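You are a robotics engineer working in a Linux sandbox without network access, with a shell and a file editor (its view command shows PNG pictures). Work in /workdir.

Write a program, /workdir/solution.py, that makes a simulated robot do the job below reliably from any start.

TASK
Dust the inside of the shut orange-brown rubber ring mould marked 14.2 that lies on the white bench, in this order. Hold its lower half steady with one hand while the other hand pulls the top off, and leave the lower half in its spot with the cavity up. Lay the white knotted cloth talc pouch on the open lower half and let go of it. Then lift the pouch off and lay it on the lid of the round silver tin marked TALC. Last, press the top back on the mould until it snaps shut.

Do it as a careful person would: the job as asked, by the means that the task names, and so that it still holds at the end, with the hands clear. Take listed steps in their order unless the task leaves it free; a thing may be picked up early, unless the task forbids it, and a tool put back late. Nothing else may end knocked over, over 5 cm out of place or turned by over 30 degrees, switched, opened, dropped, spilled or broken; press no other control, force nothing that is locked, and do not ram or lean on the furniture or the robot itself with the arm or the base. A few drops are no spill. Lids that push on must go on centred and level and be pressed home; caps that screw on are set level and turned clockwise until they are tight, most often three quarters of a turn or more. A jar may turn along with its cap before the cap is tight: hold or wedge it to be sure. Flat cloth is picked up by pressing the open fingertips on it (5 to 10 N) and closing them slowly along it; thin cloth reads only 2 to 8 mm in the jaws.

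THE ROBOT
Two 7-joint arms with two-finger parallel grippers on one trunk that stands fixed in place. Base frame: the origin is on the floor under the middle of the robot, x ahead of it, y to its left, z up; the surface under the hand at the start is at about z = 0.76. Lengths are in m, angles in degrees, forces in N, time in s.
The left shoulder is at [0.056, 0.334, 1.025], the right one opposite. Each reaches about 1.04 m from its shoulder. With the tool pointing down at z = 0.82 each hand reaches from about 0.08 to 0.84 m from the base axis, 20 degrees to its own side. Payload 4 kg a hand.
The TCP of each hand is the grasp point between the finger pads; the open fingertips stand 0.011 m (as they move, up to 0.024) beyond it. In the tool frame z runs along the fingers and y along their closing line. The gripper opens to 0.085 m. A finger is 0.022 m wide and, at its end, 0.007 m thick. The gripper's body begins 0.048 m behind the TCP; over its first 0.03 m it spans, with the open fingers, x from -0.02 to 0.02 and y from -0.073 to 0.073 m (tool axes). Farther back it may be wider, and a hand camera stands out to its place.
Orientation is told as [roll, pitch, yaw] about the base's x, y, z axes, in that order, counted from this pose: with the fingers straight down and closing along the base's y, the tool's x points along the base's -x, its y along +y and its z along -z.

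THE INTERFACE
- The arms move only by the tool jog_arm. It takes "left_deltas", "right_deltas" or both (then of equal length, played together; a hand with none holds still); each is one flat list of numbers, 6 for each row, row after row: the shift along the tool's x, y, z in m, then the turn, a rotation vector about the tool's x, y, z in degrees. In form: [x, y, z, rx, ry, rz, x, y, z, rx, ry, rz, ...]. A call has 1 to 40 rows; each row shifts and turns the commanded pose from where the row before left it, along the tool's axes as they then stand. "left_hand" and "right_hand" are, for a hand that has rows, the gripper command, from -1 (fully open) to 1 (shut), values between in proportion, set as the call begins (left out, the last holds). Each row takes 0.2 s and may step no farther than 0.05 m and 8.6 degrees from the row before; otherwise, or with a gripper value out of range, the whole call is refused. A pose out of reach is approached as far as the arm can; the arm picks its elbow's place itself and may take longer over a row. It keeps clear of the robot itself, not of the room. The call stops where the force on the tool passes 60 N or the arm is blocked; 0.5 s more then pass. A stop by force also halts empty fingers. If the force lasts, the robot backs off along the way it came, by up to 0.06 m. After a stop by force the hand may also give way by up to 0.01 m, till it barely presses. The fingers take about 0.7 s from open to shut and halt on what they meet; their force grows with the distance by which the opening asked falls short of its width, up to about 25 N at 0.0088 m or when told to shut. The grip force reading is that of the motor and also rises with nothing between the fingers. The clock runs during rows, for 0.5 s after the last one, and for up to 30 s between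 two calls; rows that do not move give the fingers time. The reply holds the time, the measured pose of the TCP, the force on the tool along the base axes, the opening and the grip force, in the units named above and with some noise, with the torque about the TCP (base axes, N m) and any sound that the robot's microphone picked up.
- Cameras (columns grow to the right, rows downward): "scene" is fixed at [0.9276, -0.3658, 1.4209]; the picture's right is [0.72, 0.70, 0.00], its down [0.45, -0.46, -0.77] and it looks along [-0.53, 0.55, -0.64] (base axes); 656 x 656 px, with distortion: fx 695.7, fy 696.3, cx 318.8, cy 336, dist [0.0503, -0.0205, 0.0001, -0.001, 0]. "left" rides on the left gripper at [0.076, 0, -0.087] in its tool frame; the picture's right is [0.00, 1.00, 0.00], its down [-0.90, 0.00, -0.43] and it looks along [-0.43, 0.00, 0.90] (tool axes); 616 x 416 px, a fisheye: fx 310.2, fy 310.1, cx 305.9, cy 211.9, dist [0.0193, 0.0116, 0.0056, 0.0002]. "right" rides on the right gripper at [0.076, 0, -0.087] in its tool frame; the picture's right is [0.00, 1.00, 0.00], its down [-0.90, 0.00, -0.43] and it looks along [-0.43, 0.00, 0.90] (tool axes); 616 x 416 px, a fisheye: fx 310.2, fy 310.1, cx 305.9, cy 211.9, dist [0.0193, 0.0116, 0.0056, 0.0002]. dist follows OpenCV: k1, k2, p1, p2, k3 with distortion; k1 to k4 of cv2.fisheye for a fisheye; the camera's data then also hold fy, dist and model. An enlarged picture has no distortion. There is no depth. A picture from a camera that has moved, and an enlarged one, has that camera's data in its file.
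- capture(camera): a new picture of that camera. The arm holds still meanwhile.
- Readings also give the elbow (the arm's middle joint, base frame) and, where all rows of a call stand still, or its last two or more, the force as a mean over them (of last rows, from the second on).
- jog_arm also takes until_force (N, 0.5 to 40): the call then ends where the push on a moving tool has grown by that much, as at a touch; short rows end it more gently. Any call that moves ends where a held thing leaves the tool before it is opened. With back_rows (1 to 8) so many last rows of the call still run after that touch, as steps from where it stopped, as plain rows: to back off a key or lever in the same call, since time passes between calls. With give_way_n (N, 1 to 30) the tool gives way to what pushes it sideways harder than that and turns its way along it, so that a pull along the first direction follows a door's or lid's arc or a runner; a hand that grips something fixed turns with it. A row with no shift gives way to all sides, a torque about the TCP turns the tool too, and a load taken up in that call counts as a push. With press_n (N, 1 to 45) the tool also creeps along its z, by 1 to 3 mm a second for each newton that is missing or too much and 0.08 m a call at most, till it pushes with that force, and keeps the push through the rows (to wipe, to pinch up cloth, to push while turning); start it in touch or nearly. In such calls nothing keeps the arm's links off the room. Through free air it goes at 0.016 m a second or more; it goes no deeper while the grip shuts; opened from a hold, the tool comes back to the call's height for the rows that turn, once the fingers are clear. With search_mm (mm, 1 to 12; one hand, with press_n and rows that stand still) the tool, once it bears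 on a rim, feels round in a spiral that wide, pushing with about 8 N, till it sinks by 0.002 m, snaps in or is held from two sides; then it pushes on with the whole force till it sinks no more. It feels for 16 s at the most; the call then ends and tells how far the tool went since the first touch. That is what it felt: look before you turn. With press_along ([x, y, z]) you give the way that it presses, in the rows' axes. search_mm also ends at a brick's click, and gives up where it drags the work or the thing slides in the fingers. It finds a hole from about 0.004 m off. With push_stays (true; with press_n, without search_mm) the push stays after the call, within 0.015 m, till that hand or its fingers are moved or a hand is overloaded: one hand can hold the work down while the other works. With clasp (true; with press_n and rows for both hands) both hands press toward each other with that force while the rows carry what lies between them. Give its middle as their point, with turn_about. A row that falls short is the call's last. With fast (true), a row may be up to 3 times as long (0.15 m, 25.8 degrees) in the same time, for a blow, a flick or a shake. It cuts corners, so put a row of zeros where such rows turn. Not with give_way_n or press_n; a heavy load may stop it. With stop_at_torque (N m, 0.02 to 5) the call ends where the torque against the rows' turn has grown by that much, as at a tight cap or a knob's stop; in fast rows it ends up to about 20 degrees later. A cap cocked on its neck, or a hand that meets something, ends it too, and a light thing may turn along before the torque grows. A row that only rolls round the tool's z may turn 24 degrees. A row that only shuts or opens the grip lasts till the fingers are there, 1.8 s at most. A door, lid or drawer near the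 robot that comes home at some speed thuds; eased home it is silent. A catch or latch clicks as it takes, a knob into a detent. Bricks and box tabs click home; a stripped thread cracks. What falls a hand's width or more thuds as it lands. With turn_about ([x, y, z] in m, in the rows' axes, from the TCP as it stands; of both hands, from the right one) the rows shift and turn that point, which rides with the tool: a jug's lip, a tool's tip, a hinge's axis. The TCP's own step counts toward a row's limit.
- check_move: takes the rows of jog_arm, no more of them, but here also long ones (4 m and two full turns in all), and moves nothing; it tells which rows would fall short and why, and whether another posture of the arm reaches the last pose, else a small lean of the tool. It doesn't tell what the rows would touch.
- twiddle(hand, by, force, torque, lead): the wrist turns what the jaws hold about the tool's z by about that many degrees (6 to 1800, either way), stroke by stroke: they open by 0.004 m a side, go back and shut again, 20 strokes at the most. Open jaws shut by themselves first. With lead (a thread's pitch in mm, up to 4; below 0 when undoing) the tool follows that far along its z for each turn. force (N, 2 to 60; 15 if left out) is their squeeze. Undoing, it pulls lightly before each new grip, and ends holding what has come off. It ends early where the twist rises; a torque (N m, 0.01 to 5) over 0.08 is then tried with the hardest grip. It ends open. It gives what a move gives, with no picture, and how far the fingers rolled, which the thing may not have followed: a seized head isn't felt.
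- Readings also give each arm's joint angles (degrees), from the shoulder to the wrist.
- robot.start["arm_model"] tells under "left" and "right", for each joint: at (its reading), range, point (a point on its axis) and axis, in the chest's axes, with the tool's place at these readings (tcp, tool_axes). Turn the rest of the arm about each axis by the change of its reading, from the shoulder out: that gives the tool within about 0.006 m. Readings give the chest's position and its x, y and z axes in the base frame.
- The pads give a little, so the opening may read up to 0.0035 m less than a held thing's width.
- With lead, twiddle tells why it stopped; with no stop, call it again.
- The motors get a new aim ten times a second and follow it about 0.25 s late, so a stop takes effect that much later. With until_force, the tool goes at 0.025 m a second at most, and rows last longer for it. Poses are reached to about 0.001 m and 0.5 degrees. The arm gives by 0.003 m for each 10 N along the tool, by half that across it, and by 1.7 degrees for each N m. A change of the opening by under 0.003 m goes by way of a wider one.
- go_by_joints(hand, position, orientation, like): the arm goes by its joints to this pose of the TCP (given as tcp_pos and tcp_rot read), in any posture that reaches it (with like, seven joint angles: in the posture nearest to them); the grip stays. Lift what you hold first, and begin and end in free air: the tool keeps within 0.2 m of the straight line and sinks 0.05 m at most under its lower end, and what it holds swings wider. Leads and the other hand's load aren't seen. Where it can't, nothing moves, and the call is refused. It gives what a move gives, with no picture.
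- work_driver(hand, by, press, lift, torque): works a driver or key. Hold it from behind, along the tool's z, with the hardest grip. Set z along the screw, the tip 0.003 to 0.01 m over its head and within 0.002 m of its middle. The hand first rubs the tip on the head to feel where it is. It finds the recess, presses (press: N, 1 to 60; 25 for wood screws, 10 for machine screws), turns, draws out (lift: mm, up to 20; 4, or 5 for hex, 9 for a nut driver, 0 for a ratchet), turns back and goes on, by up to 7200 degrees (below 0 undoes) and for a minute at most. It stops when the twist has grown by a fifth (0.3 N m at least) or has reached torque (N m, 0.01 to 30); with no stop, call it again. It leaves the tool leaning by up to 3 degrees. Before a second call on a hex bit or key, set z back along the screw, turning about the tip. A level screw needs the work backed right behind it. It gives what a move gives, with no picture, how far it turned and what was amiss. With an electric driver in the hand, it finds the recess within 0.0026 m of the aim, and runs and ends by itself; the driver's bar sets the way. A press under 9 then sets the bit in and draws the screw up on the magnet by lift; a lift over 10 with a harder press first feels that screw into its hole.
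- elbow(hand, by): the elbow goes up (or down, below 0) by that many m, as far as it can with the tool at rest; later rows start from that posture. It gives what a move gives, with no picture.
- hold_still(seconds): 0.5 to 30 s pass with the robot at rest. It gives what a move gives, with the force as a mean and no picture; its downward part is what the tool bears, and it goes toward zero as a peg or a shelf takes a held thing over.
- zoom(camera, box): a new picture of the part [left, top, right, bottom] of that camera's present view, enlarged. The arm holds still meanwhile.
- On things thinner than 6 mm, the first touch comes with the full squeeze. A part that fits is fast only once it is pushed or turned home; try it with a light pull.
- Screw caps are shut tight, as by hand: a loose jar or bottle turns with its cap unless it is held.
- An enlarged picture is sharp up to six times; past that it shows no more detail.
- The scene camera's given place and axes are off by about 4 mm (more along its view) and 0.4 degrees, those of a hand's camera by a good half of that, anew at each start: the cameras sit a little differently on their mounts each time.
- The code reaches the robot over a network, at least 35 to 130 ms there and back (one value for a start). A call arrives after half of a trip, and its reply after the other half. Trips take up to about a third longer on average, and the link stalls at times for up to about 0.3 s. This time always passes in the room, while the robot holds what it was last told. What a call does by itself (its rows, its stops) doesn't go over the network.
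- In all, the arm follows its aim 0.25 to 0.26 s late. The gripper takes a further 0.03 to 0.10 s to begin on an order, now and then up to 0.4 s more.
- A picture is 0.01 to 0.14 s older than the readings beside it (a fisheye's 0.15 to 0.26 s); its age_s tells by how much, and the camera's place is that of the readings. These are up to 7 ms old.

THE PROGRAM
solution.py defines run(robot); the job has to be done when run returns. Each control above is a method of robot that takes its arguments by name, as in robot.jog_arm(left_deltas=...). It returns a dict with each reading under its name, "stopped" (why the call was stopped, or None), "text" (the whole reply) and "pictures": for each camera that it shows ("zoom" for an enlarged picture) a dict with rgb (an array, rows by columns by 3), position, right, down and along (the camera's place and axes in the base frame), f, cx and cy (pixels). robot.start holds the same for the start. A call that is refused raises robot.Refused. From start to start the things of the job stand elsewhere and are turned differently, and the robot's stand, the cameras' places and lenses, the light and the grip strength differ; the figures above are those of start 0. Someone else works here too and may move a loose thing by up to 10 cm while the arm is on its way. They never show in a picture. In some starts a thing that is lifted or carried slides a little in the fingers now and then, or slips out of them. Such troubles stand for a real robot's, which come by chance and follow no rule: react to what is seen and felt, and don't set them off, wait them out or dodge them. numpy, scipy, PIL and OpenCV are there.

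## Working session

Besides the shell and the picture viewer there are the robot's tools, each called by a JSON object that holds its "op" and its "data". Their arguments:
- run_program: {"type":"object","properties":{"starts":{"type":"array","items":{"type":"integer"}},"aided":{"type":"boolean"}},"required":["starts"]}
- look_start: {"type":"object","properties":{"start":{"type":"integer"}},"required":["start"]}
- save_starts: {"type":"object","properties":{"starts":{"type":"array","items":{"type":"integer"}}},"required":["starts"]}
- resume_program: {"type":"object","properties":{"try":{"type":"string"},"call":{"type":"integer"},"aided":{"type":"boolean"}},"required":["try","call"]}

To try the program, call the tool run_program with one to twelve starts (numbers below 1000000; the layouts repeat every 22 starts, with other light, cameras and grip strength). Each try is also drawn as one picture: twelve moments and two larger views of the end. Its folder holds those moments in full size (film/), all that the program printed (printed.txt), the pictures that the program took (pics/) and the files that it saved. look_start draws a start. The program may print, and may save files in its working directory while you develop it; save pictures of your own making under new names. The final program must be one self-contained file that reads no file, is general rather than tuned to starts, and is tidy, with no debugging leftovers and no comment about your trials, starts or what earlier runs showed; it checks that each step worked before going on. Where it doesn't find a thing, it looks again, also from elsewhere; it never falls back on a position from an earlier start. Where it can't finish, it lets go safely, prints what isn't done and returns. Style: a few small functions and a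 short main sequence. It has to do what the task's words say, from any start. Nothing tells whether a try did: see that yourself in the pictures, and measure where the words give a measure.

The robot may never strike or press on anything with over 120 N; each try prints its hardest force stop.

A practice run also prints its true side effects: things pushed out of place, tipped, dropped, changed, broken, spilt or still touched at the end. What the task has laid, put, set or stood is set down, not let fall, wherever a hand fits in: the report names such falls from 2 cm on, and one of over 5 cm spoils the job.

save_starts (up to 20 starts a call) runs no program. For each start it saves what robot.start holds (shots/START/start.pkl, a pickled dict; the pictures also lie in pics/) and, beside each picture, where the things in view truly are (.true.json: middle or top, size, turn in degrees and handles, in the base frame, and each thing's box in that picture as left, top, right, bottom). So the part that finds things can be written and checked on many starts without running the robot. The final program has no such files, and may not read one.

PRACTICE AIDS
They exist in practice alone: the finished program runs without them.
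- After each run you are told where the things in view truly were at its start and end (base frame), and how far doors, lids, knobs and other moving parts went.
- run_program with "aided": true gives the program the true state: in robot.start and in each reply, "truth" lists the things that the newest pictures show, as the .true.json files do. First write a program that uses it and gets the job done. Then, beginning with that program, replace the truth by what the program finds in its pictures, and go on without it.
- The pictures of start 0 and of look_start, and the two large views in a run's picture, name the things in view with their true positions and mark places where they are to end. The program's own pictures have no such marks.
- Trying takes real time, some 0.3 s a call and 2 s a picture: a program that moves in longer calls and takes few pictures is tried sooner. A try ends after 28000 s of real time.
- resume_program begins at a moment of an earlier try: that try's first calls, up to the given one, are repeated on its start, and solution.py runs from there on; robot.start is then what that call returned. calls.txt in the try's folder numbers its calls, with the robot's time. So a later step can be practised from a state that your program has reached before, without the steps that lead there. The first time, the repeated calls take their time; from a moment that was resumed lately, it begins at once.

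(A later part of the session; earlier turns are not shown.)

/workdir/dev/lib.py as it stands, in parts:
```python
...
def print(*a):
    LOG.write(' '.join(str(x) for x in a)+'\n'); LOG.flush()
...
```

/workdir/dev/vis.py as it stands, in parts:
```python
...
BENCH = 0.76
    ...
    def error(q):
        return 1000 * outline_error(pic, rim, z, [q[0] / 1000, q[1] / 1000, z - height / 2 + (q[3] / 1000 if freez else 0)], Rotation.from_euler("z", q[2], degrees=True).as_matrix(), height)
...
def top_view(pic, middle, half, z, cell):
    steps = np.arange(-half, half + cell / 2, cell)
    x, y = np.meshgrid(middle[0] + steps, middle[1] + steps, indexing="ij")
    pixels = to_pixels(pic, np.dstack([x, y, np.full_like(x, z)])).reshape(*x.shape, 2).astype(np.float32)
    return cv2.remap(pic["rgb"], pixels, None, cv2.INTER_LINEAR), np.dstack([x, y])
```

View /workdir/view/a.png

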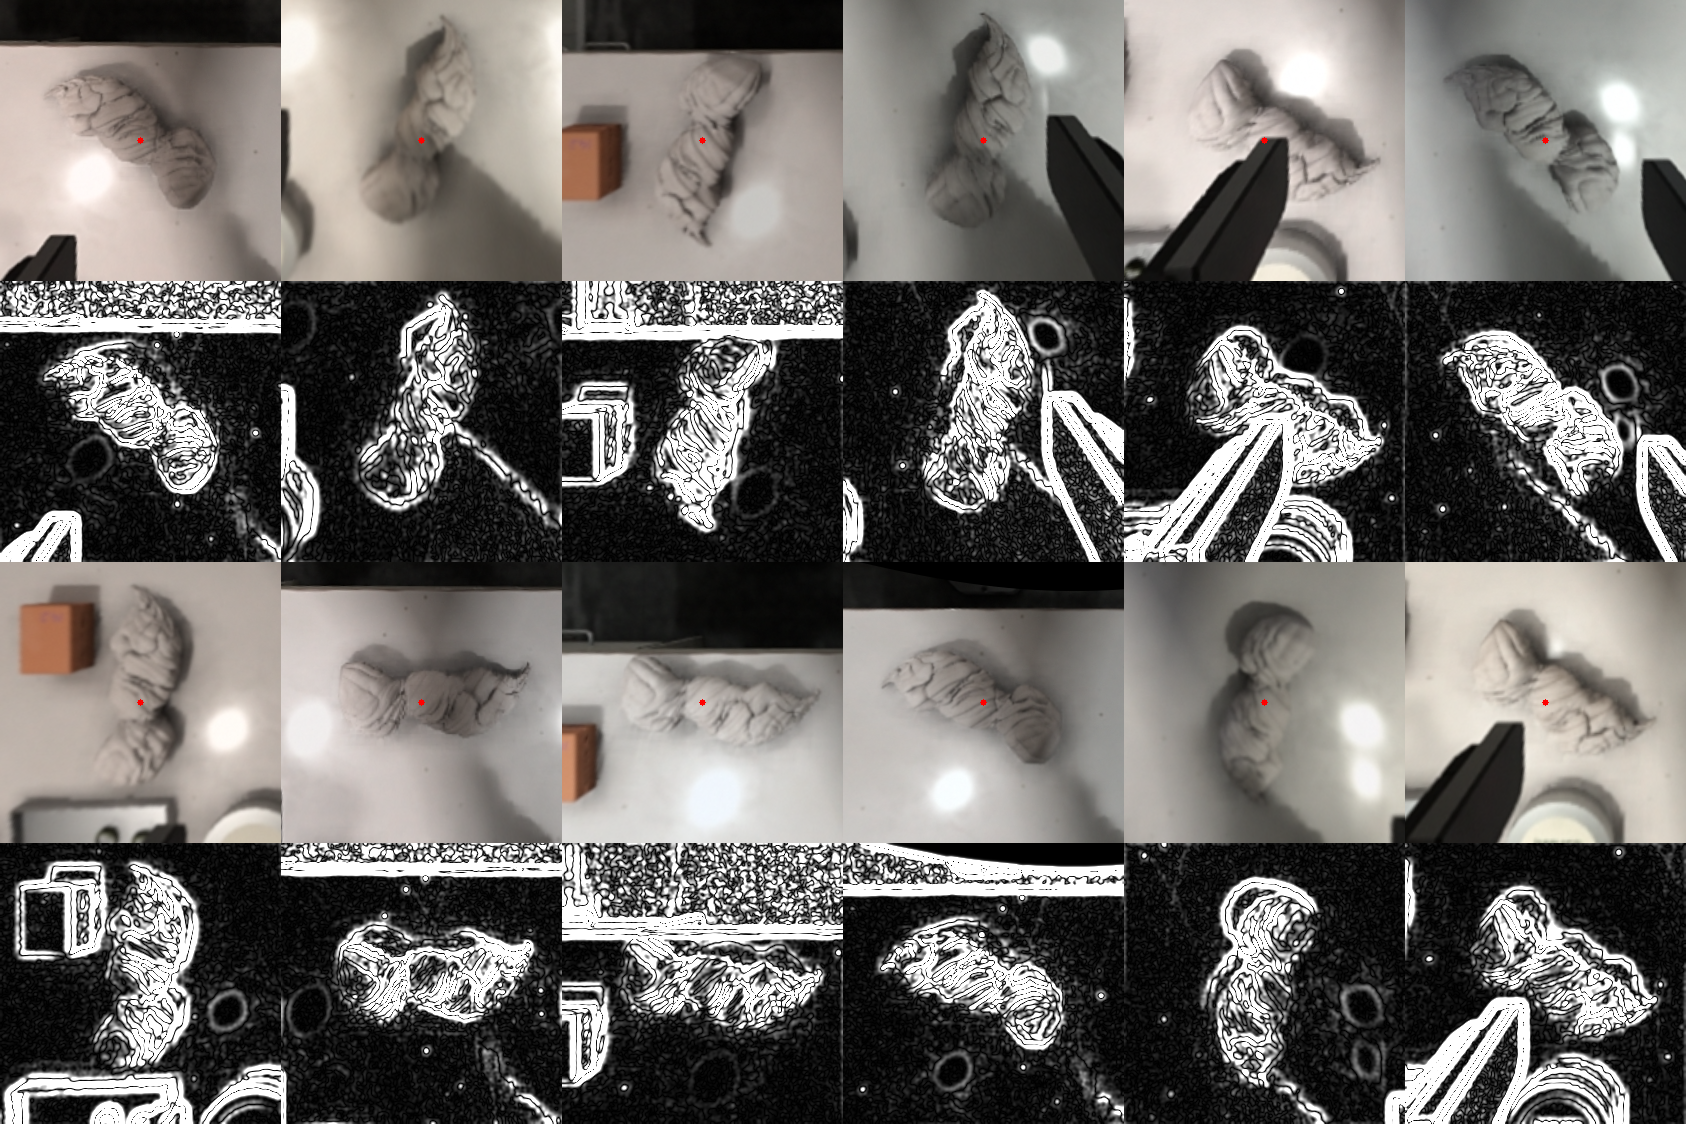

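```bash
cd /workdir; cat >> dev/vis.py <<'E'

POUCH_LENGTH, POUCH_WIDTH = 0.185, 0.052
TIN_RADIUS, TIN_TOP = 0.056, 0.023

def log_grey(rgb):
    return np.log(rgb.astype(np.float32).mean(2) + 10)

def blur(image, sigma):
    return cv2.GaussianBlur(image, (0, 0), sigma)

def bar_distance(x, y, heading):
    c, s = np.cos(np.radians(heading)), np.sin(np.radians(heading))
    along = np.maximum(np.abs(x * c + y * s) - (POUCH_LENGTH - POUCH_WIDTH) / 2, 0)
    return np.hypot(along, y * c - x * s) - POUCH_WIDTH / 2

def folds(rgb):
    grey = log_grey(rgb)
    relief = blur(np.clip(np.abs(blur(grey, 1.2) - blur(grey, 2.2)) / 0.006 - 0.5, 0, 1), 1.5)
    colour = blur(rgb.astype(np.float32), 1.5) + 10
    colour /= colour.sum(2, keepdims=True)
    lit = grey > np.percentile(grey, 85) - 1.25
    tint = np.abs(colour - np.median(colour[lit], axis=0)).sum(2)
    other = cv2.morphologyEx(np.uint8(~lit | (tint > 0.09)), cv2.MORPH_OPEN, np.ones((3, 3)))
    other = cv2.dilate(other, np.ones((11, 11))) > 0
    return np.where(other, 0, np.minimum(relief / 0.6, 1)).astype(np.float32), other

def find_pouch(pic, near, half, support=BENCH, dbg=None):
    rgb, grid = top_view(pic, near, half, support + 0.022, 0.001)
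    cloth, other = folds(rgb)
    small, spots = blur(cloth, 1.5)[::3, ::3], grid[::3, ::3]
    x, y = np.mgrid[-40:41, -40:41] * 0.003
    best = (-1,)
    for heading in range(0, 180, 6):
        gap = bar_distance(x, y, heading)
        inside, around = gap < 0, (gap > 0.008) & (gap < 0.025)
        score = cv2.filter2D(small, -1, inside / inside.sum() - around / around.sum(), borderType=cv2.BORDER_CONSTANT)
        best = max(best, (score.max(), heading, tuple(spots.reshape(-1, 2)[score.argmax()])))
    score, heading, middle = best
    m0 = middle
    for _ in range(3):
        offsets = grid - middle
        weight = cloth * (bar_distance(offsets[..., 0], offsets[..., 1], heading) < 0.015) + 1e-9
        middle = np.average(grid.reshape(-1, 2), 0, weight.ravel())
        spread = np.cov(grid.reshape(-1, 2).T, aweights=weight.ravel())
        heading = np.degrees(np.arctan2(2 * spread[0, 1], spread[0, 0] - spread[1, 1])) / 2
    if dbg is not None: dbg.update(rgb=rgb, cloth=cloth, grid=grid, m0=np.array(m0))
    return middle, heading, score

def find_tin(pic, near, half, dbg=None, radii=(0.056, 0.038)):
    cell = 0.0015
    rgb, grid = top_view(pic, near, half, BENCH + TIN_TOP, cell)
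    field = 0
    for plane in cv2.split(np.log(blur(rgb.astype(np.float32), 1) + 10)):
        dx, dy = np.gradient(plane)
        field = field + (dx + 1j * dy) ** 2
    field /= np.abs(field) + 3 * 0.008 ** 2
    x, y = np.mgrid[-42:43, -42:43] * cell
    scores = []
    for radius in radii:
        ring = np.exp(-((np.hypot(x, y) - radius) / 0.002) ** 2)
        ring = ring / ring.sum() * np.exp(2j * np.arctan2(y, x))
        scores.append(sum(cv2.filter2D(part(field), -1, part(ring), borderType=cv2.BORDER_CONSTANT) for part in (np.real, np.imag)))
    score = np.minimum(*scores) + sum(scores) / 2
    if dbg is not None: dbg.update(rgb=rgb, score=score, grid=grid, scores=scores)
    return grid.reshape(-1, 2)[score.argmax()], score.max() / 2
E
cat > dev/t4.py <<'E'
import sys,pickle,json,time
sys.path.insert(0,'dev')
from vis import *
def T(i,name):
    for c in ['scene','left','right']:
        for t in json.load(open(f'shots/{i}/pics/000_{c}.true.json'))['things']:
            if t['name']==name: return np.array(t['centre'])
s=pickle.load(open(f'shots/9/start.pkl','rb'))
for i,c in [(9,'scene'),(13,'scene'),(4,'left')]:
    s=pickle.load(open(f'shots/{i}/start.pkl','rb'))
    print([ (r,round(float(find_tin(s['pictures'][c],T(i,'talc tin lid'),0.1,radii=(r/1000,r/1000))[1]),2)) for r in range(32,60,2)])
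for i in range(40):
    s=pickle.load(open(f'shots/{i}/start.pkl','rb'))
    P=T(i,'talc pouch'); L=T(i,'talc tin lid')
    line=f'{i:2d}'
    for c in ['left','scene']:
        pic=s['pictures'][c]; t=time.time(); d={}
        m,h,sc=find_pouch(pic,[0.6,0.1],0.35,dbg=d)
        line+=f' | P{c[0]} {np.round(1000*(m-P[:2])).astype(int)} {h:4.0f} {sc:.2f}'
    for c in ['left','scene']:
        m,sc=find_tin(s['pictures'][c],[0.65,0.05],0.35)
        line+=f' | T{c[0]} {np.round(1000*(m-L[:2])).astype(int)} {sc:.2f}'
    print(line)
print(time.time()-t)
E
python3 dev/t4.py
```

```text
[(32, 0.44), (34, 0.47), (36, 0.5), (38, 0.82), (40, 0.95), (42, 0.81), (44, 0.55), (46, 0.64), (48, 0.71), (50, 0.7), (52, 0.7), (54, 0.79), (56, 0.78), (58, 0.78)]
[(32, 0.44), (34, 0.47), (36, 0.52), (38, 0.87), (40, 0.97), (42, 0.87), (44, 0.56), (46, 0.67), (48, 0.69), (50, 0.7), (52, 0.73), (54, 0.8), (56, 0.83), (58, 0.9)]
[(32, 0.55), (34, 0.52), (36, 0.54), (38, 0.74), (40, 0.83), (42, 0.78), (44, 0.57), (46, 0.7), (48, 0.76), (50, 0.77), (52, 0.73), (54, 0.88), (56, 0.88), (58, 0.79)]
 0 | Pl [-5 -2]   51 0.62 | Ps [-156 -441]  -12 0.57 | Tl [-2  0] 0.63 | Ts [-1  3] 0.92
 1 | Pl [-237 -372]  -89 0.58 | Ps [-13 -11]  -25 0.54 | Tl [ 35 295] 0.45 | Ts [  0 -11] 0.77
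 2 | Pl [-9 -8]   81 0.54 | Ps [  0 -17]   86 0.60 | Tl [4 0] 0.86 | Ts [-2 -1] 0.84
 3 | Pl [-4 -4]   63 0.69 | Ps [-135 -414]  -17 0.60 | Tl [ 1 -1] 0.86 | Ts [ 2 -3] 0.91
 4 | Pl [8 5]  -12 0.58 | Ps [14 -3]  -12 0.62 | Tl [4 1] 0.77 | Ts [-6  2] 0.88
 5 | Pl [0 6]   84 0.64 | Ps [  1 -18]  -85 0.51 | Tl [-226 -183] 0.48 | Ts [ 2 -5] 0.59
 6 | Pl [301 301]   10 0.53 | Ps [-2  9]   47 0.57 | Tl [-19  19] 0.56 | Ts [1 7] 0.67
 7 | Pl [-139 -353]   89 0.59 | Ps [ 7 18]   43 0.55 | Tl [5 2] 0.81 | Ts [ 0 -2] 0.89
 8 | Pl [ 195 -184]  -21 0.60 | Ps [ 0 -9]  -14 0.61 | Tl [-230 -185] 0.51 | Ts [ 1 -8] 0.82
 9 | Pl [-228 -416]  -88 0.56 | Ps [-20   0]  -20 0.51 | Tl [ 3 -4] 0.82 | Ts [-6  5] 0.78
10 | Pl [-7 15]  -82 0.56 | Ps [ 4 16]  -82 0.56 | Tl [ 1 -2] 0.73 | Ts [-2 -1] 0.73
11 | Pl [-192 -187]   89 0.57 | Ps [19 -8]   61 0.57 | Tl [3 1] 0.68 | Ts [ 8 -5] 0.90
12 | Pl [-5 15]  -90 0.59 | Ps [ 402 -101]  -89 0.65 | Tl [-2  4] 0.71 | Ts [5 1] 0.90
13 | Pl [ 0 -2]  -76 0.63 | Ps [ 3 -9]  -71 0.59 | Tl [-227 -187] 0.50 | Ts [-2 -1] 0.84
14 | Pl [ 186 -194]  -24 0.65 | Ps [-10 -20]   47 0.60 | Tl [ 27 295] 0.49 | Ts [ -4 -17] 0.58
15 | Pl [-18  12]   -4 0.58 | Ps [-13  -1]   -4 0.48 | Tl [ 1 -1] 0.78 | Ts [-2  2] 0.59
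16 | Pl [-183 -374]   89 0.59 | Ps [ -3 -12]   40 0.63 | Tl [ 0 -2] 0.76 | Ts [-6 -2] 0.79
17 | Pl [-18   6]  -81 0.59 | Ps [259  53]   86 0.56 | Tl [ 5 -4] 0.84 | Ts [ 2 11] 0.91
18 | Pl [-133 -354]  -87 0.58 | Ps [346 -80]   85 0.63 | Tl [ 0 -1] 0.72 | Ts [ 0 -1] 0.91
19 | Pl [ 0 17]   87 0.53 | Ps [7 7]   86 0.54 | Tl [4 0] 0.84 | Ts [-1  4] 0.90
20 | Pl [17  0]    3 0.53 | Ps [73 15]   47 0.59 | Tl [ 2 -2] 0.60 | Ts [-2  4] 0.65
21 | Pl [-11  12]  -73 0.59 | Ps [-5  5]  -65 0.49 | Tl [-7 -1] 0.79 | Ts [-4 -3] 0.66
22 | Pl [-11  -4]   53 0.65 | Ps [ 1 -2]   63 0.60 | Tl [-1 -1] 0.86 | Ts [-2  5] 0.76
23 | Pl [-10  -2]  -27 0.53 | Ps [ 235 -174]   86 0.63 | Tl [-4 -5] 0.78 | Ts [ 2 -6] 0.87
24 | Pl [-10 -15]   82 0.59 | Ps [  7 -24]  -89 0.59 | Tl [ 1 -6] 0.77 | Ts [ 5 -3] 0.90
25 | Pl [-1 -2]   64 0.70 | Ps [385 -38]  -67 0.57 | Tl [-224 -186] 0.50 | Ts [-1 18] 0.89
26 | Pl [10 -1]  -10 0.60 | Ps [ 19 -16]  -12 0.63 | Tl [-3 -1] 0.62 | Ts [-5 -4] 0.91
27 | Pl [-3  6]   84 0.64 | Ps [ 257 -121]   76 0.54 | Tl [-7  3] 0.53 | Ts [-2  1] 0.92
28 | Pl [-11   3]   34 0.56 | Ps [287  -6]   84 0.56 | Tl [-1  4] 0.51 | Ts [-8  4] 0.90
29 | Pl [1 4]   61 0.59 | Ps [ 6 34]   43 0.62 | Tl [-1 -2] 0.82 | Ts [-6  7] 0.85
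30 | Pl [-8 -2]  -11 0.53 | Ps [14 -1]  -15 0.70 | Tl [-232 -188] 0.52 | Ts [ 5 -2] 0.90
31 | Pl [ 0 -3]  -17 0.61 | Ps [ 1 -1]  -26 0.61 | Tl [ 2 -4] 0.52 | Ts [0 7] 0.83
32 | Pl [-8 20]  -83 0.58 | Ps [ 4 14]  -85 0.51 | Tl [-7  2] 0.58 | Ts [-4  1] 0.76
33 | Pl [-18  20]   53 0.59 | Ps [14 18]   62 0.54 | Tl [-7  1] 0.82 | Ts [ 0 -2] 0.66
34 | Pl [-3 10]  -89 0.56 | Ps [-3 15]   76 0.48 | Tl [ 2 -6] 0.85 | Ts [4 0] 0.70
35 | Pl [1 1]  -78 0.63 | Ps [-4 10]  -84 0.58 | Tl [2 1] 0.68 | Ts [-1 14] 0.87
36 | Pl [ 190 -192]  -23 0.68 | Ps [-12  10]   52 0.72 | Tl [ 33 294] 0.44 | Ts [ 2 13] 0.90
37 | Pl [-21  10]   -3 0.51 | Ps [ -5 -17]    5 0.53 | Tl [-2 -3] 0.76 | Ts [  6 -10] 0.92
38 | Pl [-183 -300]  -89 0.62 | Ps [ 293 -103]   86 0.64 | Tl [-1  4] 0.82 | Ts [2 4] 0.89
39 | Pl [-12  20]  -72 0.59 | Ps [1 5]  -78 0.62 | Tl [-227 -183] 0.49 | Ts [ 1 -6] 0.69
1.9518110752105713
```

```bash
cd /workdir; sed -i 's/radii=(0.056, 0.038)/radii=(0.056, 0.040)/' dev/vis.py; cat > dev/t5.py <<'E'
import sys,pickle,json,time
sys.path.insert(0,'dev')
from vis import *
from PIL import Image
ims=[]
for i,c in [(1,'left'),(14,'left'),(6,'left'),(38,'left')]:
    s=pickle.load(open(f'shots/{i}/start.pkl','rb')); d={}
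    m,h,sc=find_pouch(s['pictures'][c],[0.6,0.1],0.35,dbg=d)
    a=d['rgb'].copy(); q=((m-d['grid'][0,0])*1000).astype(int); cv2.circle(a,(q[1],q[0]),6,(255,0,0),-1)
    ims.append(np.vstack([a,np.dstack([(d['cloth']*255).astype(np.uint8)]*3)]))
Image.fromarray(np.hstack(ims)).resize((1600,800)).save('view/a.png')
E
python3 dev/t5.py
```

```text
(no output)
```

View /workdir/view/a.png

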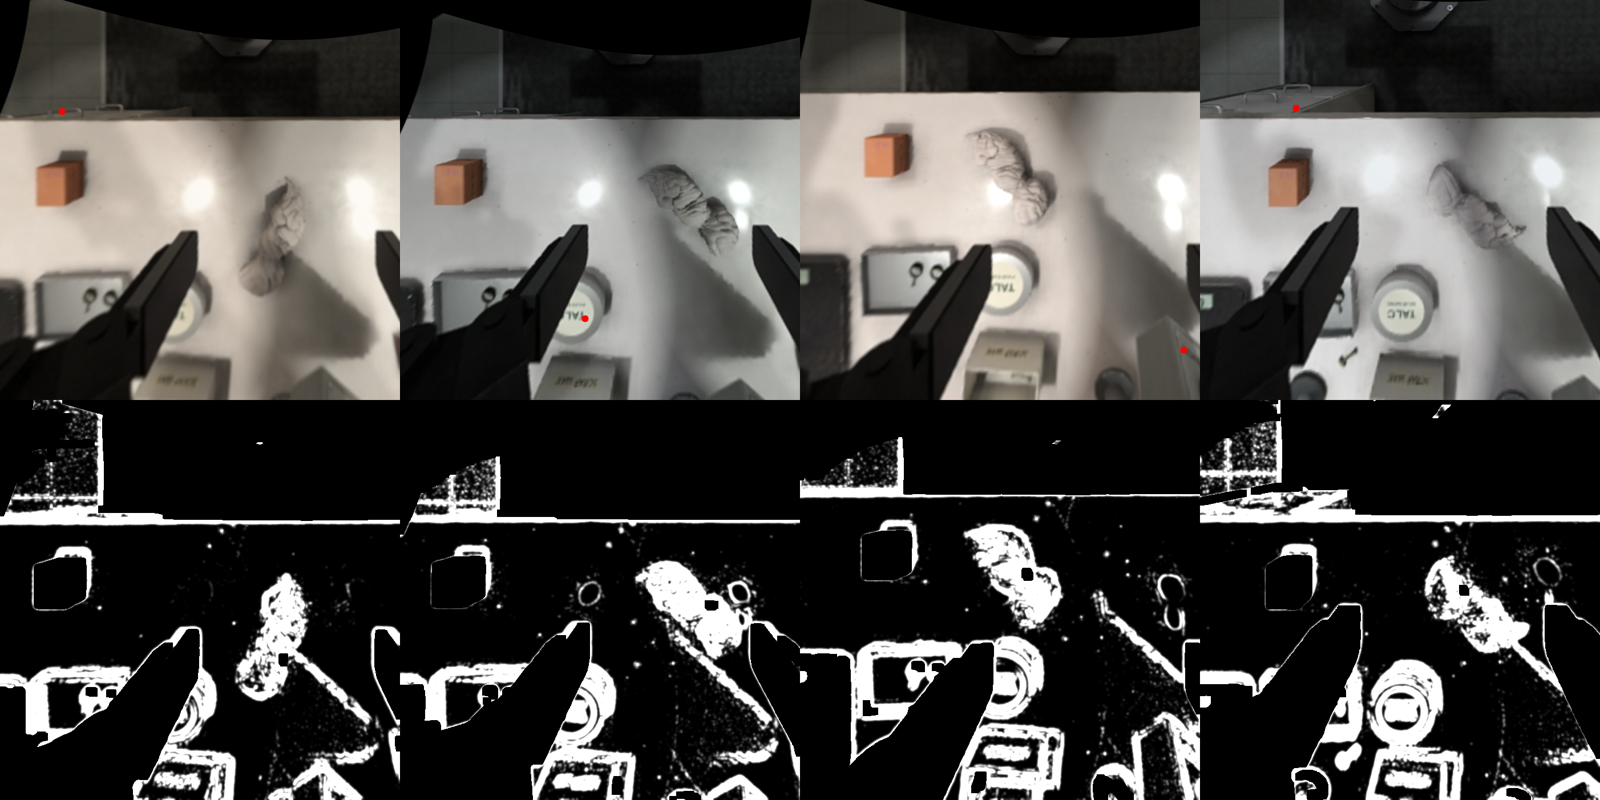

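```bash
cd /workdir; df -h . | tail -1; mkdir -p src; cat > src/a_head.py <<'E'
"""Dust the ring mould: open it, lay the talc pouch on it, put the pouch on the tin, shut it.

The right hand steadies the lower half while the left pulls the top off and lays it aside.
The left hand carries the pouch, and the right hand presses the top back on.
Lengths are in m and angles in degrees; places are in the base frame.
"""
import re
from collections import namedtuple

import cv2
import numpy as np
from scipy.optimize import least_squares
from scipy.spatial.transform import Rotation

BENCH = 0.76
LENGTH, WIDTH, HALF, BEVEL = 0.068, 0.050, 0.0175, 0.0025  # one half of the mould
POUCH_LENGTH, POUCH_WIDTH, POUCH_HEIGHT = 0.185, 0.052, 0.040
LID_RADIUS, LABEL_RADIUS, TIN_HEIGHT = 0.056, 0.040, 0.023
OPEN, FINGER_WIDTH = 0.085, 0.022
UP = np.array([0.0, 0.0, 1.0])

Place = namedtuple("Place", "xy yaw")


class Mishap(Exception):
    """A step went wrong in a way that a fresh look and another try may mend."""


def heading(yaw):
    return np.array([np.cos(np.radians(yaw)), np.sin(np.radians(yaw))])


def nearest_turn(yaw, wanted, period=180):
    """The angle nearest to `wanted` that differs from `yaw` by whole periods."""
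    return wanted + (yaw - wanted + period / 2) % period - period / 2


def gap(a, b):
    return float(np.linalg.norm(np.subtract(a, b)))


def check(condition, problem):
    if not condition:
        raise Mishap(problem)
E
cat > src/c_move.py <<'E'


# ---------------------------------------------------------------- moving

def tool_axes(pitch, yaw, roll=0.0):
    return Rotation.from_euler("xyz", [roll, pitch, yaw], degrees=True).as_matrix() @ np.diag([-1.0, 1.0, -1.0])


def tip_reach(width):
    """How far the fingertips stand beyond the TCP: they advance on an arc as they shut."""
    return 0.057 * np.sqrt(1 - (width / 0.114 - 0.094) ** 2) - 0.0323


def grip_point(xy, lowest, pitch, yaw, width):
    """The TCP that has the fingertips over `xy` at this opening, their lowest corner at `lowest`."""
    tips = np.append(xy, lowest + FINGER_WIDTH / 2 * abs(np.sin(np.radians(pitch))))
    return tips - tool_axes(pitch, yaw)[:, 2] * tip_reach(width)


class Link:
    """Passes calls to the robot; keeps the newest readings and what the mould's catch last sounded like."""

    def __init__(self, robot):
        self.robot, self.readings, self.shut = robot, dict(robot.start), True

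    def call(self, control, **arguments):
        reply = getattr(self.robot, control)(**arguments)
        self.readings.update(reply)
        for sound in re.findall(r"\b(snap|pop)\b", " ".join(re.findall(r"heard:.*", reply["text"]))):
            self.shut = sound == "snap"
        return reply


class Hand:
    """One arm with its gripper and camera. Its yaw counts on past 180, so the wrist turns the way it can."""

    def __init__(self, link, name):
        self.link, self.name = link, name
        _, self.pitch, self.yaw = self.read("tcp_rot")
        self.camera_shift = np.zeros(3)

    def read(self, key):
        return np.array(self.link.readings[f"{self.name}_{key}"], float)

    @property
    def position(self):
        return self.read("tcp_pos")

    @property
    def axes(self):
        roll, pitch, yaw = self.read("tcp_rot")
        return tool_axes(pitch, yaw, roll)

    @property
    def width(self):
        return float(self.read("gripper_width"))

    def jog(self, rows, **options):
        """Plays rows; returns why they were stopped, if they were."""
        for first in range(0, len(rows), 40):
            options[f"{self.name}_deltas"] = np.ravel(rows[first:first + 40]).tolist()
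            stopped = self.link.call("jog_arm", **options)["stopped"]
            if stopped:
                return stopped

    def move(self, position, pitch=None, yaw=None, step=0.035):
        """Goes in a straight line through free air, `step` to a row."""
        pitch, yaw = (self.pitch if pitch is None else pitch), (self.yaw if yaw is None else yaw)
        shift, axes, rows = position - self.position, self.axes, []
        legs = int(abs(yaw - self.yaw) // 150) + 1
        for leg_pitch, leg_yaw in np.linspace([self.pitch, self.yaw], [pitch, yaw], legs + 1)[1:]:
            turn = Rotation.from_matrix(axes.T @ tool_axes(leg_pitch, leg_yaw)).as_rotvec(degrees=True)
            count = int(max(np.linalg.norm(shift) / legs / step, np.linalg.norm(turn) / 8)) + 1
            for _ in range(count):
                rows.append([*(axes.T @ shift / legs / count), *(turn / count)])
                axes = axes @ Rotation.from_rotvec(turn / count, degrees=True).as_matrix()
        stopped = self.jog(rows + [[0] * 6])
        _, self.pitch, reached = self.read("tcp_rot")
        self.yaw = nearest_turn(reached, (self.yaw + yaw) / 2, 360)
        check(not stopped, f"the {self.name} hand was {stopped}")
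        check(gap(self.position, position) < 0.012, f"the {self.name} hand fell short of its aim")
        self.pitch, self.yaw = pitch, yaw

    def settle(self, position, pitch=None, yaw=None, step=0.02, within=0.0007):
        """Moves, then works off what is left of the error."""
        for _ in range(5):
            self.move(position, pitch, yaw, step)
            if gap(self.position, position) < within:
                break

    def shift(self, by, step=0.02, **options):
        count = int(np.linalg.norm(by) / step) + 1
        return self.jog([[*(self.axes.T @ by / count), 0, 0, 0]] * count, **options)

    def touch_down(self, depth, force=3):
        """Sinks until it meets something; tells whether it did."""
        return bool(self.shift(-depth * UP, 0.002, until_force=force))

    def grip(self, *widths):
        for width in widths:
            self.jog([[0] * 6], **{f"{self.name}_hand": float(np.clip(1 - 2 * width / OPEN, -1, 1))})

    def holds(self, thinnest, thickest):
        return thinnest < self.width < thickest and self.read("finger_force") > 3

    def rise(self, z):
        if self.position[2] < z - 0.005:
            self.move(np.append(self.position[:2], z))

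    def let_go(self):
        """Sets down what it holds, opens and rises."""
        if self.holds(0.003, OPEN):
            self.touch_down(max(self.position[2] - BENCH - 0.015, 0.001))
        self.grip(OPEN)
        self.shift(-0.04 * self.axes[:, 2])
        self.rise(BENCH + 0.13)

    def look(self):
        picture = self.link.call("capture", camera=self.name)["pictures"][self.name]
        return remount(picture, self.camera_shift)
E
cat > dev/spy.py <<'E'


# ======== dev only
import json as _json
_LOG = open('log.txt', 'w')
def dbg(*a):
    _LOG.write(' '.join(str(x) for x in a) + '\n'); _LOG.flush()
_NAMES = {'ring mould': 'low', 'mould top': 'top', 'talc pouch': 'pouch', 'talc tin lid': 'tin'}
class Spy:
    def __init__(s, r):
        s.r = r; s.start = r.start; s.Refused = r.Refused; s.T = {}; s.n = 0; s.last = {}; s.pics = []
        s.note(r.start)
    def note(s, rep):
        out = ''
        for t in rep.get('truth', []):
            k = _NAMES.get(t['name'])
            if k:
                s.T[k] = t
                v = t['centre'] + [t.get('yaw', 0), t.get('tilt', 0)]
                if k not in s.last or np.abs((np.array(v) - s.last[k]) * [1000, 1000, 1000, 1, 1]).max() > 1.5:
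                    s.last[k] = v; out += f' {k}={v}'
        return out
    def __getattr__(s, name):
        def call(**k):
            import sys
            rep = getattr(s.r, name)(**k); s.n += 1
            f = sys._getframe(1); chain = []
            while f: chain.append(f.f_code.co_name); f = f.f_back
            chain = [c for c in chain[1:] if c not in ('jog', 'call', '<listcomp>', '<genexpr>')][:2]
            line = f'{s.n} {"<".join(chain)}'
            for h in ('left', 'right'):
                if h + '_deltas' in k:
                    line += f' t{rep["time"]} {h[0].upper()} {rep[h+"_tcp_pos"]} {rep[h+"_tcp_rot"]} F{rep[h+"_contact_force"]} w{rep[h+"_gripper_width"]} g{rep[h+"_finger_force"]}'
            ex = [l for l in rep['text'].split('\n') if not l.startswith(('time', 'left_', 'right_', 'chest', 'left joints', 'right joints'))] if name == 'jog_arm' or 'heard' in rep['text'] else []
            ex = ['TOUCH' if 'as much as was asked' in l else l for l in ex]
            dbg(line, ex or '', s.note(rep))
            if name in ('capture', 'zoom'):
                s.pics.append({'n': s.n, 'cam': k['camera'], 'why': chain, 'truth': dict(s.T), 'tag': getattr(Spy, 'tag', '')}); _json.dump(s.pics, open('pics.json', 'w'))
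            return rep
        return call
_run = run
def run(robot):
    global SPY
    SPY = Spy(robot)
    _run(SPY)
E
cat > dev/collect.py <<'E'


def remount(picture, shift): return picture
def T(k): return np.array(SPY.T[k]['centre'][:2])
def pouch_truth():
    c=np.array(SPY.T['pouch']['corners'])[:,:2]; c-=c.mean(0); v=np.linalg.svd(c)[2][0]
    return T('pouch'), np.degrees(np.arctan2(v[1],v[0]))
def pair(hand,tag):
    Spy.tag=tag; hand.look(); hand.move(hand.position+[*(0.035*heading(hand.yaw+45)),0]); hand.look()
def over(hand,xy,az,tag,back=0.05,z=0.15):
    hand.move(np.append(xy-back*heading(az),BENCH+z),30,180+az); pair(hand,tag)
def carry(left,support,target,height,az2):
    for k in range(3):
        xy,az=pouch_truth(); az=nearest_turn(az,np.degrees(np.arctan2(xy[1],xy[0])))
        over(left,xy,az,'close')
        if gap(xy,T('pouch'))>0.01: continue
        g=grip_point(xy+0.012*heading(az),BENCH+support+0.004,30,180+az,0.012)
        left.move(g+0.05*UP); left.touch_down(0.05); left.grip(0)
        if not left.holds(0.004,0.05): left.let_go(); continue
        try:
            off=g[:2]-xy; z=g[2]-support+0.04
            left.move(np.append(g[:2],z),step=0.015)
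            left.move(np.append(T(target)-np.linalg.norm(off)*heading(az2),z),30,180+az2,step=0.02)
            check(left.holds(0.004,0.05),'lost')
        except Mishap as m:
            dbg('MISHAP',m); left.let_go(); support=0; continue
        left.touch_down(0.04); left.grip(OPEN); left.rise(0.9)
        over(left,T(target),az2,'on_'+target); return
def run(robot):
    link=Link(robot); left,right=Hand(link,'left'),Hand(link,'right')
    link.call('capture',camera='left')
    M=T('low')
    Spy.tag='calib'
    for yaw in (90,0):
        right.move(np.append(M+0.036*heading(yaw),0.865),0,yaw); right.look()
    for k in range(3):
        M=T('low')
        ph=grip_point(M+[0,-0.025+0.009-0.0055],BENCH+0.001,60,-90,LENGTH)
        pp=grip_point(M+[0,0.002],BENCH+HALF+0.003,-18,270,LENGTH)
        right.move(ph+[0,-0.05,0.05],60,-90); right.look()
        left.move(pp+[0,0.06,0.12],-18,270)
        Spy.tag='hold'
        if gap(M,T('low'))>0.003: continue
        right.move(ph+[0,-0.025,0.005]); right.settle(ph); right.look()
        left.move(pp+[0,0.01,0.04]); left.settle(pp)
        if gap(M,T('low'))<0.003: break
    left.grip(0.071,0.066,0); right.grip(0.071,0.065)
    left.shift(0.012*UP,0.002); left.shift(0.018*UP,0.006); Spy.tag='pulled'; right.look()
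    right.grip(OPEN); right.move(ph+[0,-0.04,0.02]); right.move(ph+[0,-0.2,0.15],0,0)
    try:
        left.move(pp+[0,0,0.012]); left.move(pp+[0,-0.11,0.012],step=0.015); left.move(pp+[0,-0.11,-0.012])
    except Mishap as m: dbg('MISHAP',m)
    left.let_go()
    left.move(np.append(M+[-0.08,0.2],0.98),30,180); pair(left,'survey')
    left.move(np.append(M+[0.06,0.14],0.96),30,180); pair(left,'tin')
    carry(left,0,'low',HALF,0)
    carry(left,HALF,'tin',TIN_HEIGHT,-25)
    left.move(np.array([0.45,0.25,1.0]))
    Spy.tag='parts'
    for k in range(3):
        C=T('top'); yaw=SPY.T['top']['yaw']+90
        right.move(np.append(C+0.036*heading(yaw),0.85),0,yaw); right.look()
        if gap(C,T('top'))>0.003: continue
        g=grip_point(C,BENCH+0.004,0,yaw,WIDTH)
        right.move(g+0.03*UP); right.settle(g); right.grip(0.053,0); Spy.tag='held'; right.look()
        try:
            right.move(g+0.03*UP)
            right.move(np.append(T('low')+[0.07,0],g[2]+0.03),0,0,step=0.015); right.look()
            right.settle(np.append(T('low'),g[2]+0.025),0,SPY.T['low']['yaw']+90); right.look()
        except Mishap as m: dbg('MISHAP',m); right.let_go(); continue
        right.touch_down(0.016); right.jog([[0]*6]*6,press_n=12); right.grip(0.06); right.rise(0.86)
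        Spy.tag='end'; right.move(np.append(T('low')+[0.036,0],0.865)); right.look()
        break
    dbg('SHUT',link.shut)
E
cat src/a_head.py src/c_move.py dev/collect.py dev/spy.py > solution.py
```

```text
/dev/vda        252G  1.6G   80G   2% /
```

{"op": "run_program", "data": {"starts": [1,4], "aided": true}}

```text
start 1: the program crashed; ended at 3 s after 2 calls; force stops 0; side effects: none; picture: runs/010_start1/film.png
truly, at the start (base frame, m): ring mould middle [0.57, -0.15, 0.77], turned -90.0 degrees; talc pouch middle [0.683, 0.23, 0.778]; talc tin lid middle [0.795, 0.05, 0.778], turned -90.0 degrees; emergency stop middle [0.755, 0.313, 1.057], slid to 0.0 (shut 0.0, open 0.007); power switch middle [0.745, 0.322, 0.964], turned to 90.0 degrees (shut 0.0, open 90.0); mould top middle [0.57, -0.15, 0.786], turned -90.0 degrees; heat key middle [0.797, 0.359, 0.989], slid to -0.0 (shut 0.0, open 0.002); zero key middle [0.793, 0.363, 0.963], slid to -0.0 (shut 0.0, open 0.002)
truly, at the end (base frame, m): ring mould middle [0.57, -0.15, 0.77], turned -90.0 degrees; talc pouch middle [0.683, 0.23, 0.778]; talc tin lid middle [0.795, 0.05, 0.778], turned -90.0 degrees; mould top middle [0.57, -0.15, 0.786], turned -90.0 degrees; wax ring middle [0.791, -0.11, 0.767], turned -104.0 degrees; wax ring middle [0.796, -0.069, 0.767], turned -82.0 degrees; steel ring tray middle [0.8, -0.12, 0.768], turned -88.0 degrees; talc tin middle [0.795, 0.05, 0.771], turned -90.0 degrees; bench scale tare button middle [0.784, -0.375, 0.779], slid to -0.0 (shut 0.0, open 0.002); wax offcut middle [0.902, -0.053, 0.764], turned -50.0 degrees; bench scale middle [0.87, -0.32, 0.769], turned -90.0 degrees; ring size mandrel middle [0.97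, -0.13, 0.837], turned -90.0 degrees
truly, parts that move: emergency stop slides from 0 (shut) to 7 (open) mm: 0 at the start, 0 to 0 on the way, 0 at the end; power switch turns from 0 (shut) to 90 (open) degrees: 90 at the start, 90 to 90 on the way, 90 at the end; heat key slides from 0 (shut) to 2 (open) mm: -0 at the start, -0 to -0 on the way, -0 at the end; zero key slides from 0 (shut) to 2 (open) mm: -0 at the start, -0 to -0 on the way, -0 at the end; bench scale tare button slides from 0 (shut) to 2 (open) mm: -0 at the start, -0 to -0 on the way, -0 at the end
Traceback (most recent call last):
  File "solution.py", line 283, in run
    _run(SPY)
    ~~~~^^^^^
  File "solution.py", line 199, in run
    right.move(np.append(M+0.036*heading(yaw),0.865),0,yaw); right.look()
    ~~~~~~~~~~^^^^^^^^^^^^^^^^^^^^^^^^^^^^^^^^^^^^^^^^^^^^^
  File "solution.py", line 125, in move
    check(gap(self.position, position) < 0.012, f"the {self.name} hand fell short of its aim")
    ~~~~~^^^^^^^^^^^^^^^^^^^^^^^^^^^^^^^^^^^^^^^^^^^^^^^^^^^^^^^^^^^^^^^^^^^^^^^^^^^^^^^^^^^^^
  File "solution.py", line 44, in check
    raise Mishap(problem)
<run_path>.Mishap: the right hand fell short of its aim

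start 4: the program ran to its end; ended at 130 s after 98 calls; force stops 0; side effects: none; picture: runs/010_start4/film.png
truly, at the start (base frame, m): ring mould middle [0.47, -0.1, 0.77], turned -90.0 degrees; talc pouch middle [0.449, 0.021, 0.778]; talc tin lid middle [0.695, 0.1, 0.778], turned -90.0 degrees; emergency stop middle [0.655, 0.363, 1.057], slid to 0.0 (shut 0.0, open 0.007); power switch middle [0.645, 0.372, 0.964], turned to 90.0 degrees (shut 0.0, open 90.0); mould top middle [0.47, -0.1, 0.786], turned -90.0 degrees; bench scale tare button middle [0.684, -0.325, 0.779], slid to -0.0 (shut 0.0, open 0.002); rubber stamp middle [0.69, -0.44, 0.796], turned -84.0 degrees; bench scale middle [0.77, -0.27, 0.769], turned -90.0 degrees; wax ring middle [0.691, -0.06, 0.767], turned -104.0 degrees; steel ring tray middle [0.7, -0.07, 0.768], turned -88.0 degrees; back key middle [0.736, 0.453, 0.989], slid to -0.0 (shut 0.0, open 0.002); talc tin middle [0.695, 0.1, 0.771], turned -90.0 degrees; wax ring middle [0.696, -0.019, 0.767], turned -82.0 degrees; stop key middle [0.756, 0.475, 0.989], slid to -0.0 (shut 0.0, open 0.002)
truly, at the end (base frame, m): ring mould middle [0.472, -0.099, 0.77], turned -90.0 degrees; talc pouch middle [0.696, 0.097, 0.801]; talc tin lid middle [0.695, 0.1, 0.778], turned -90.0 degrees; mould top middle [0.472, -0.099, 0.786], turned -89.0 degrees; wax ring middle [0.691, -0.06, 0.767], turned -104.0 degrees; wax ring middle [0.696, -0.019, 0.767], turned -82.0 degrees; steel ring tray middle [0.7, -0.07, 0.768], turned -88.0 degrees; talc tin middle [0.695, 0.1, 0.771], turned -90.0 degrees; bench scale tare button middle [0.684, -0.325, 0.779], slid to -0.0 (shut 0.0, open 0.002); bench scale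 middle [0.77, -0.27, 0.769], turned -90.0 degrees; wax offcut middle [0.802, -0.003, 0.764], turned -50.0 degrees; ring size mandrel middle [0.87, -0.08, 0.837], turned -90.0 degrees; rubber stamp middle [0.69, -0.44, 0.796], turned -84.0 degrees; wax offcut middle [0.852, 0.089, 0.767], turned -120.0 degrees; wax offcut middle [0.831, 0.129, 0.767], turned -80.0 degrees; scrap wax tub middle [0.85, 0.11, 0.787], turned -95.0 degrees
truly, parts that move: emergency stop slides from 0 (shut) to 7 (open) mm: 0 at the start, 0 to 0 on the way, 0 at the end; power switch turns from 0 (shut) to 90 (open) degrees: 90 at the start, 90 to 90 on the way, 90 at the end; bench scale tare button slides from 0 (shut) to 2 (open) mm: -0 at the start, -0 to -0 on the way, -0 at the end; back key slides from 0 (shut) to 2 (open) mm: -0 at the start, -0 to -0 on the way, -0 at the end; stop key slides from 0 (shut) to 2 (open) mm: -0 at the start, -0 to -0 on the way, -0 at the end; top unit drawer slides from 0 (shut) to 370 (open) mm: -0 at the start, -0 to -0 on the way, -0 at the end; zero key slides from 0 (shut) to 2 (open) mm: -0 at the start, -0 to -0 on the way, -0 at the end
```

```bash
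cd /workdir; d=$(ls -d runs/* | tail -2 | head -1); cut -c1-230 $d/log.txt | grep -v '^[0-9]* look<[a-z]* *$' | sed -e 's/, /,/g' | head -120; du -sh $d
```

```text
1 run<run  
2 move<run t3.2 R [0.5379,-0.1287,0.9098] [0.1,0.0,71.4] F[0.1,-0.6,-0.1] w0.085 g0.1 ['right hand out of reach,approached as far as the arm can: row 10 (row 10: joint 6,7 at its end (1 is at the shoulder); short by 0.01 m
3.9M	runs/010_start1
```

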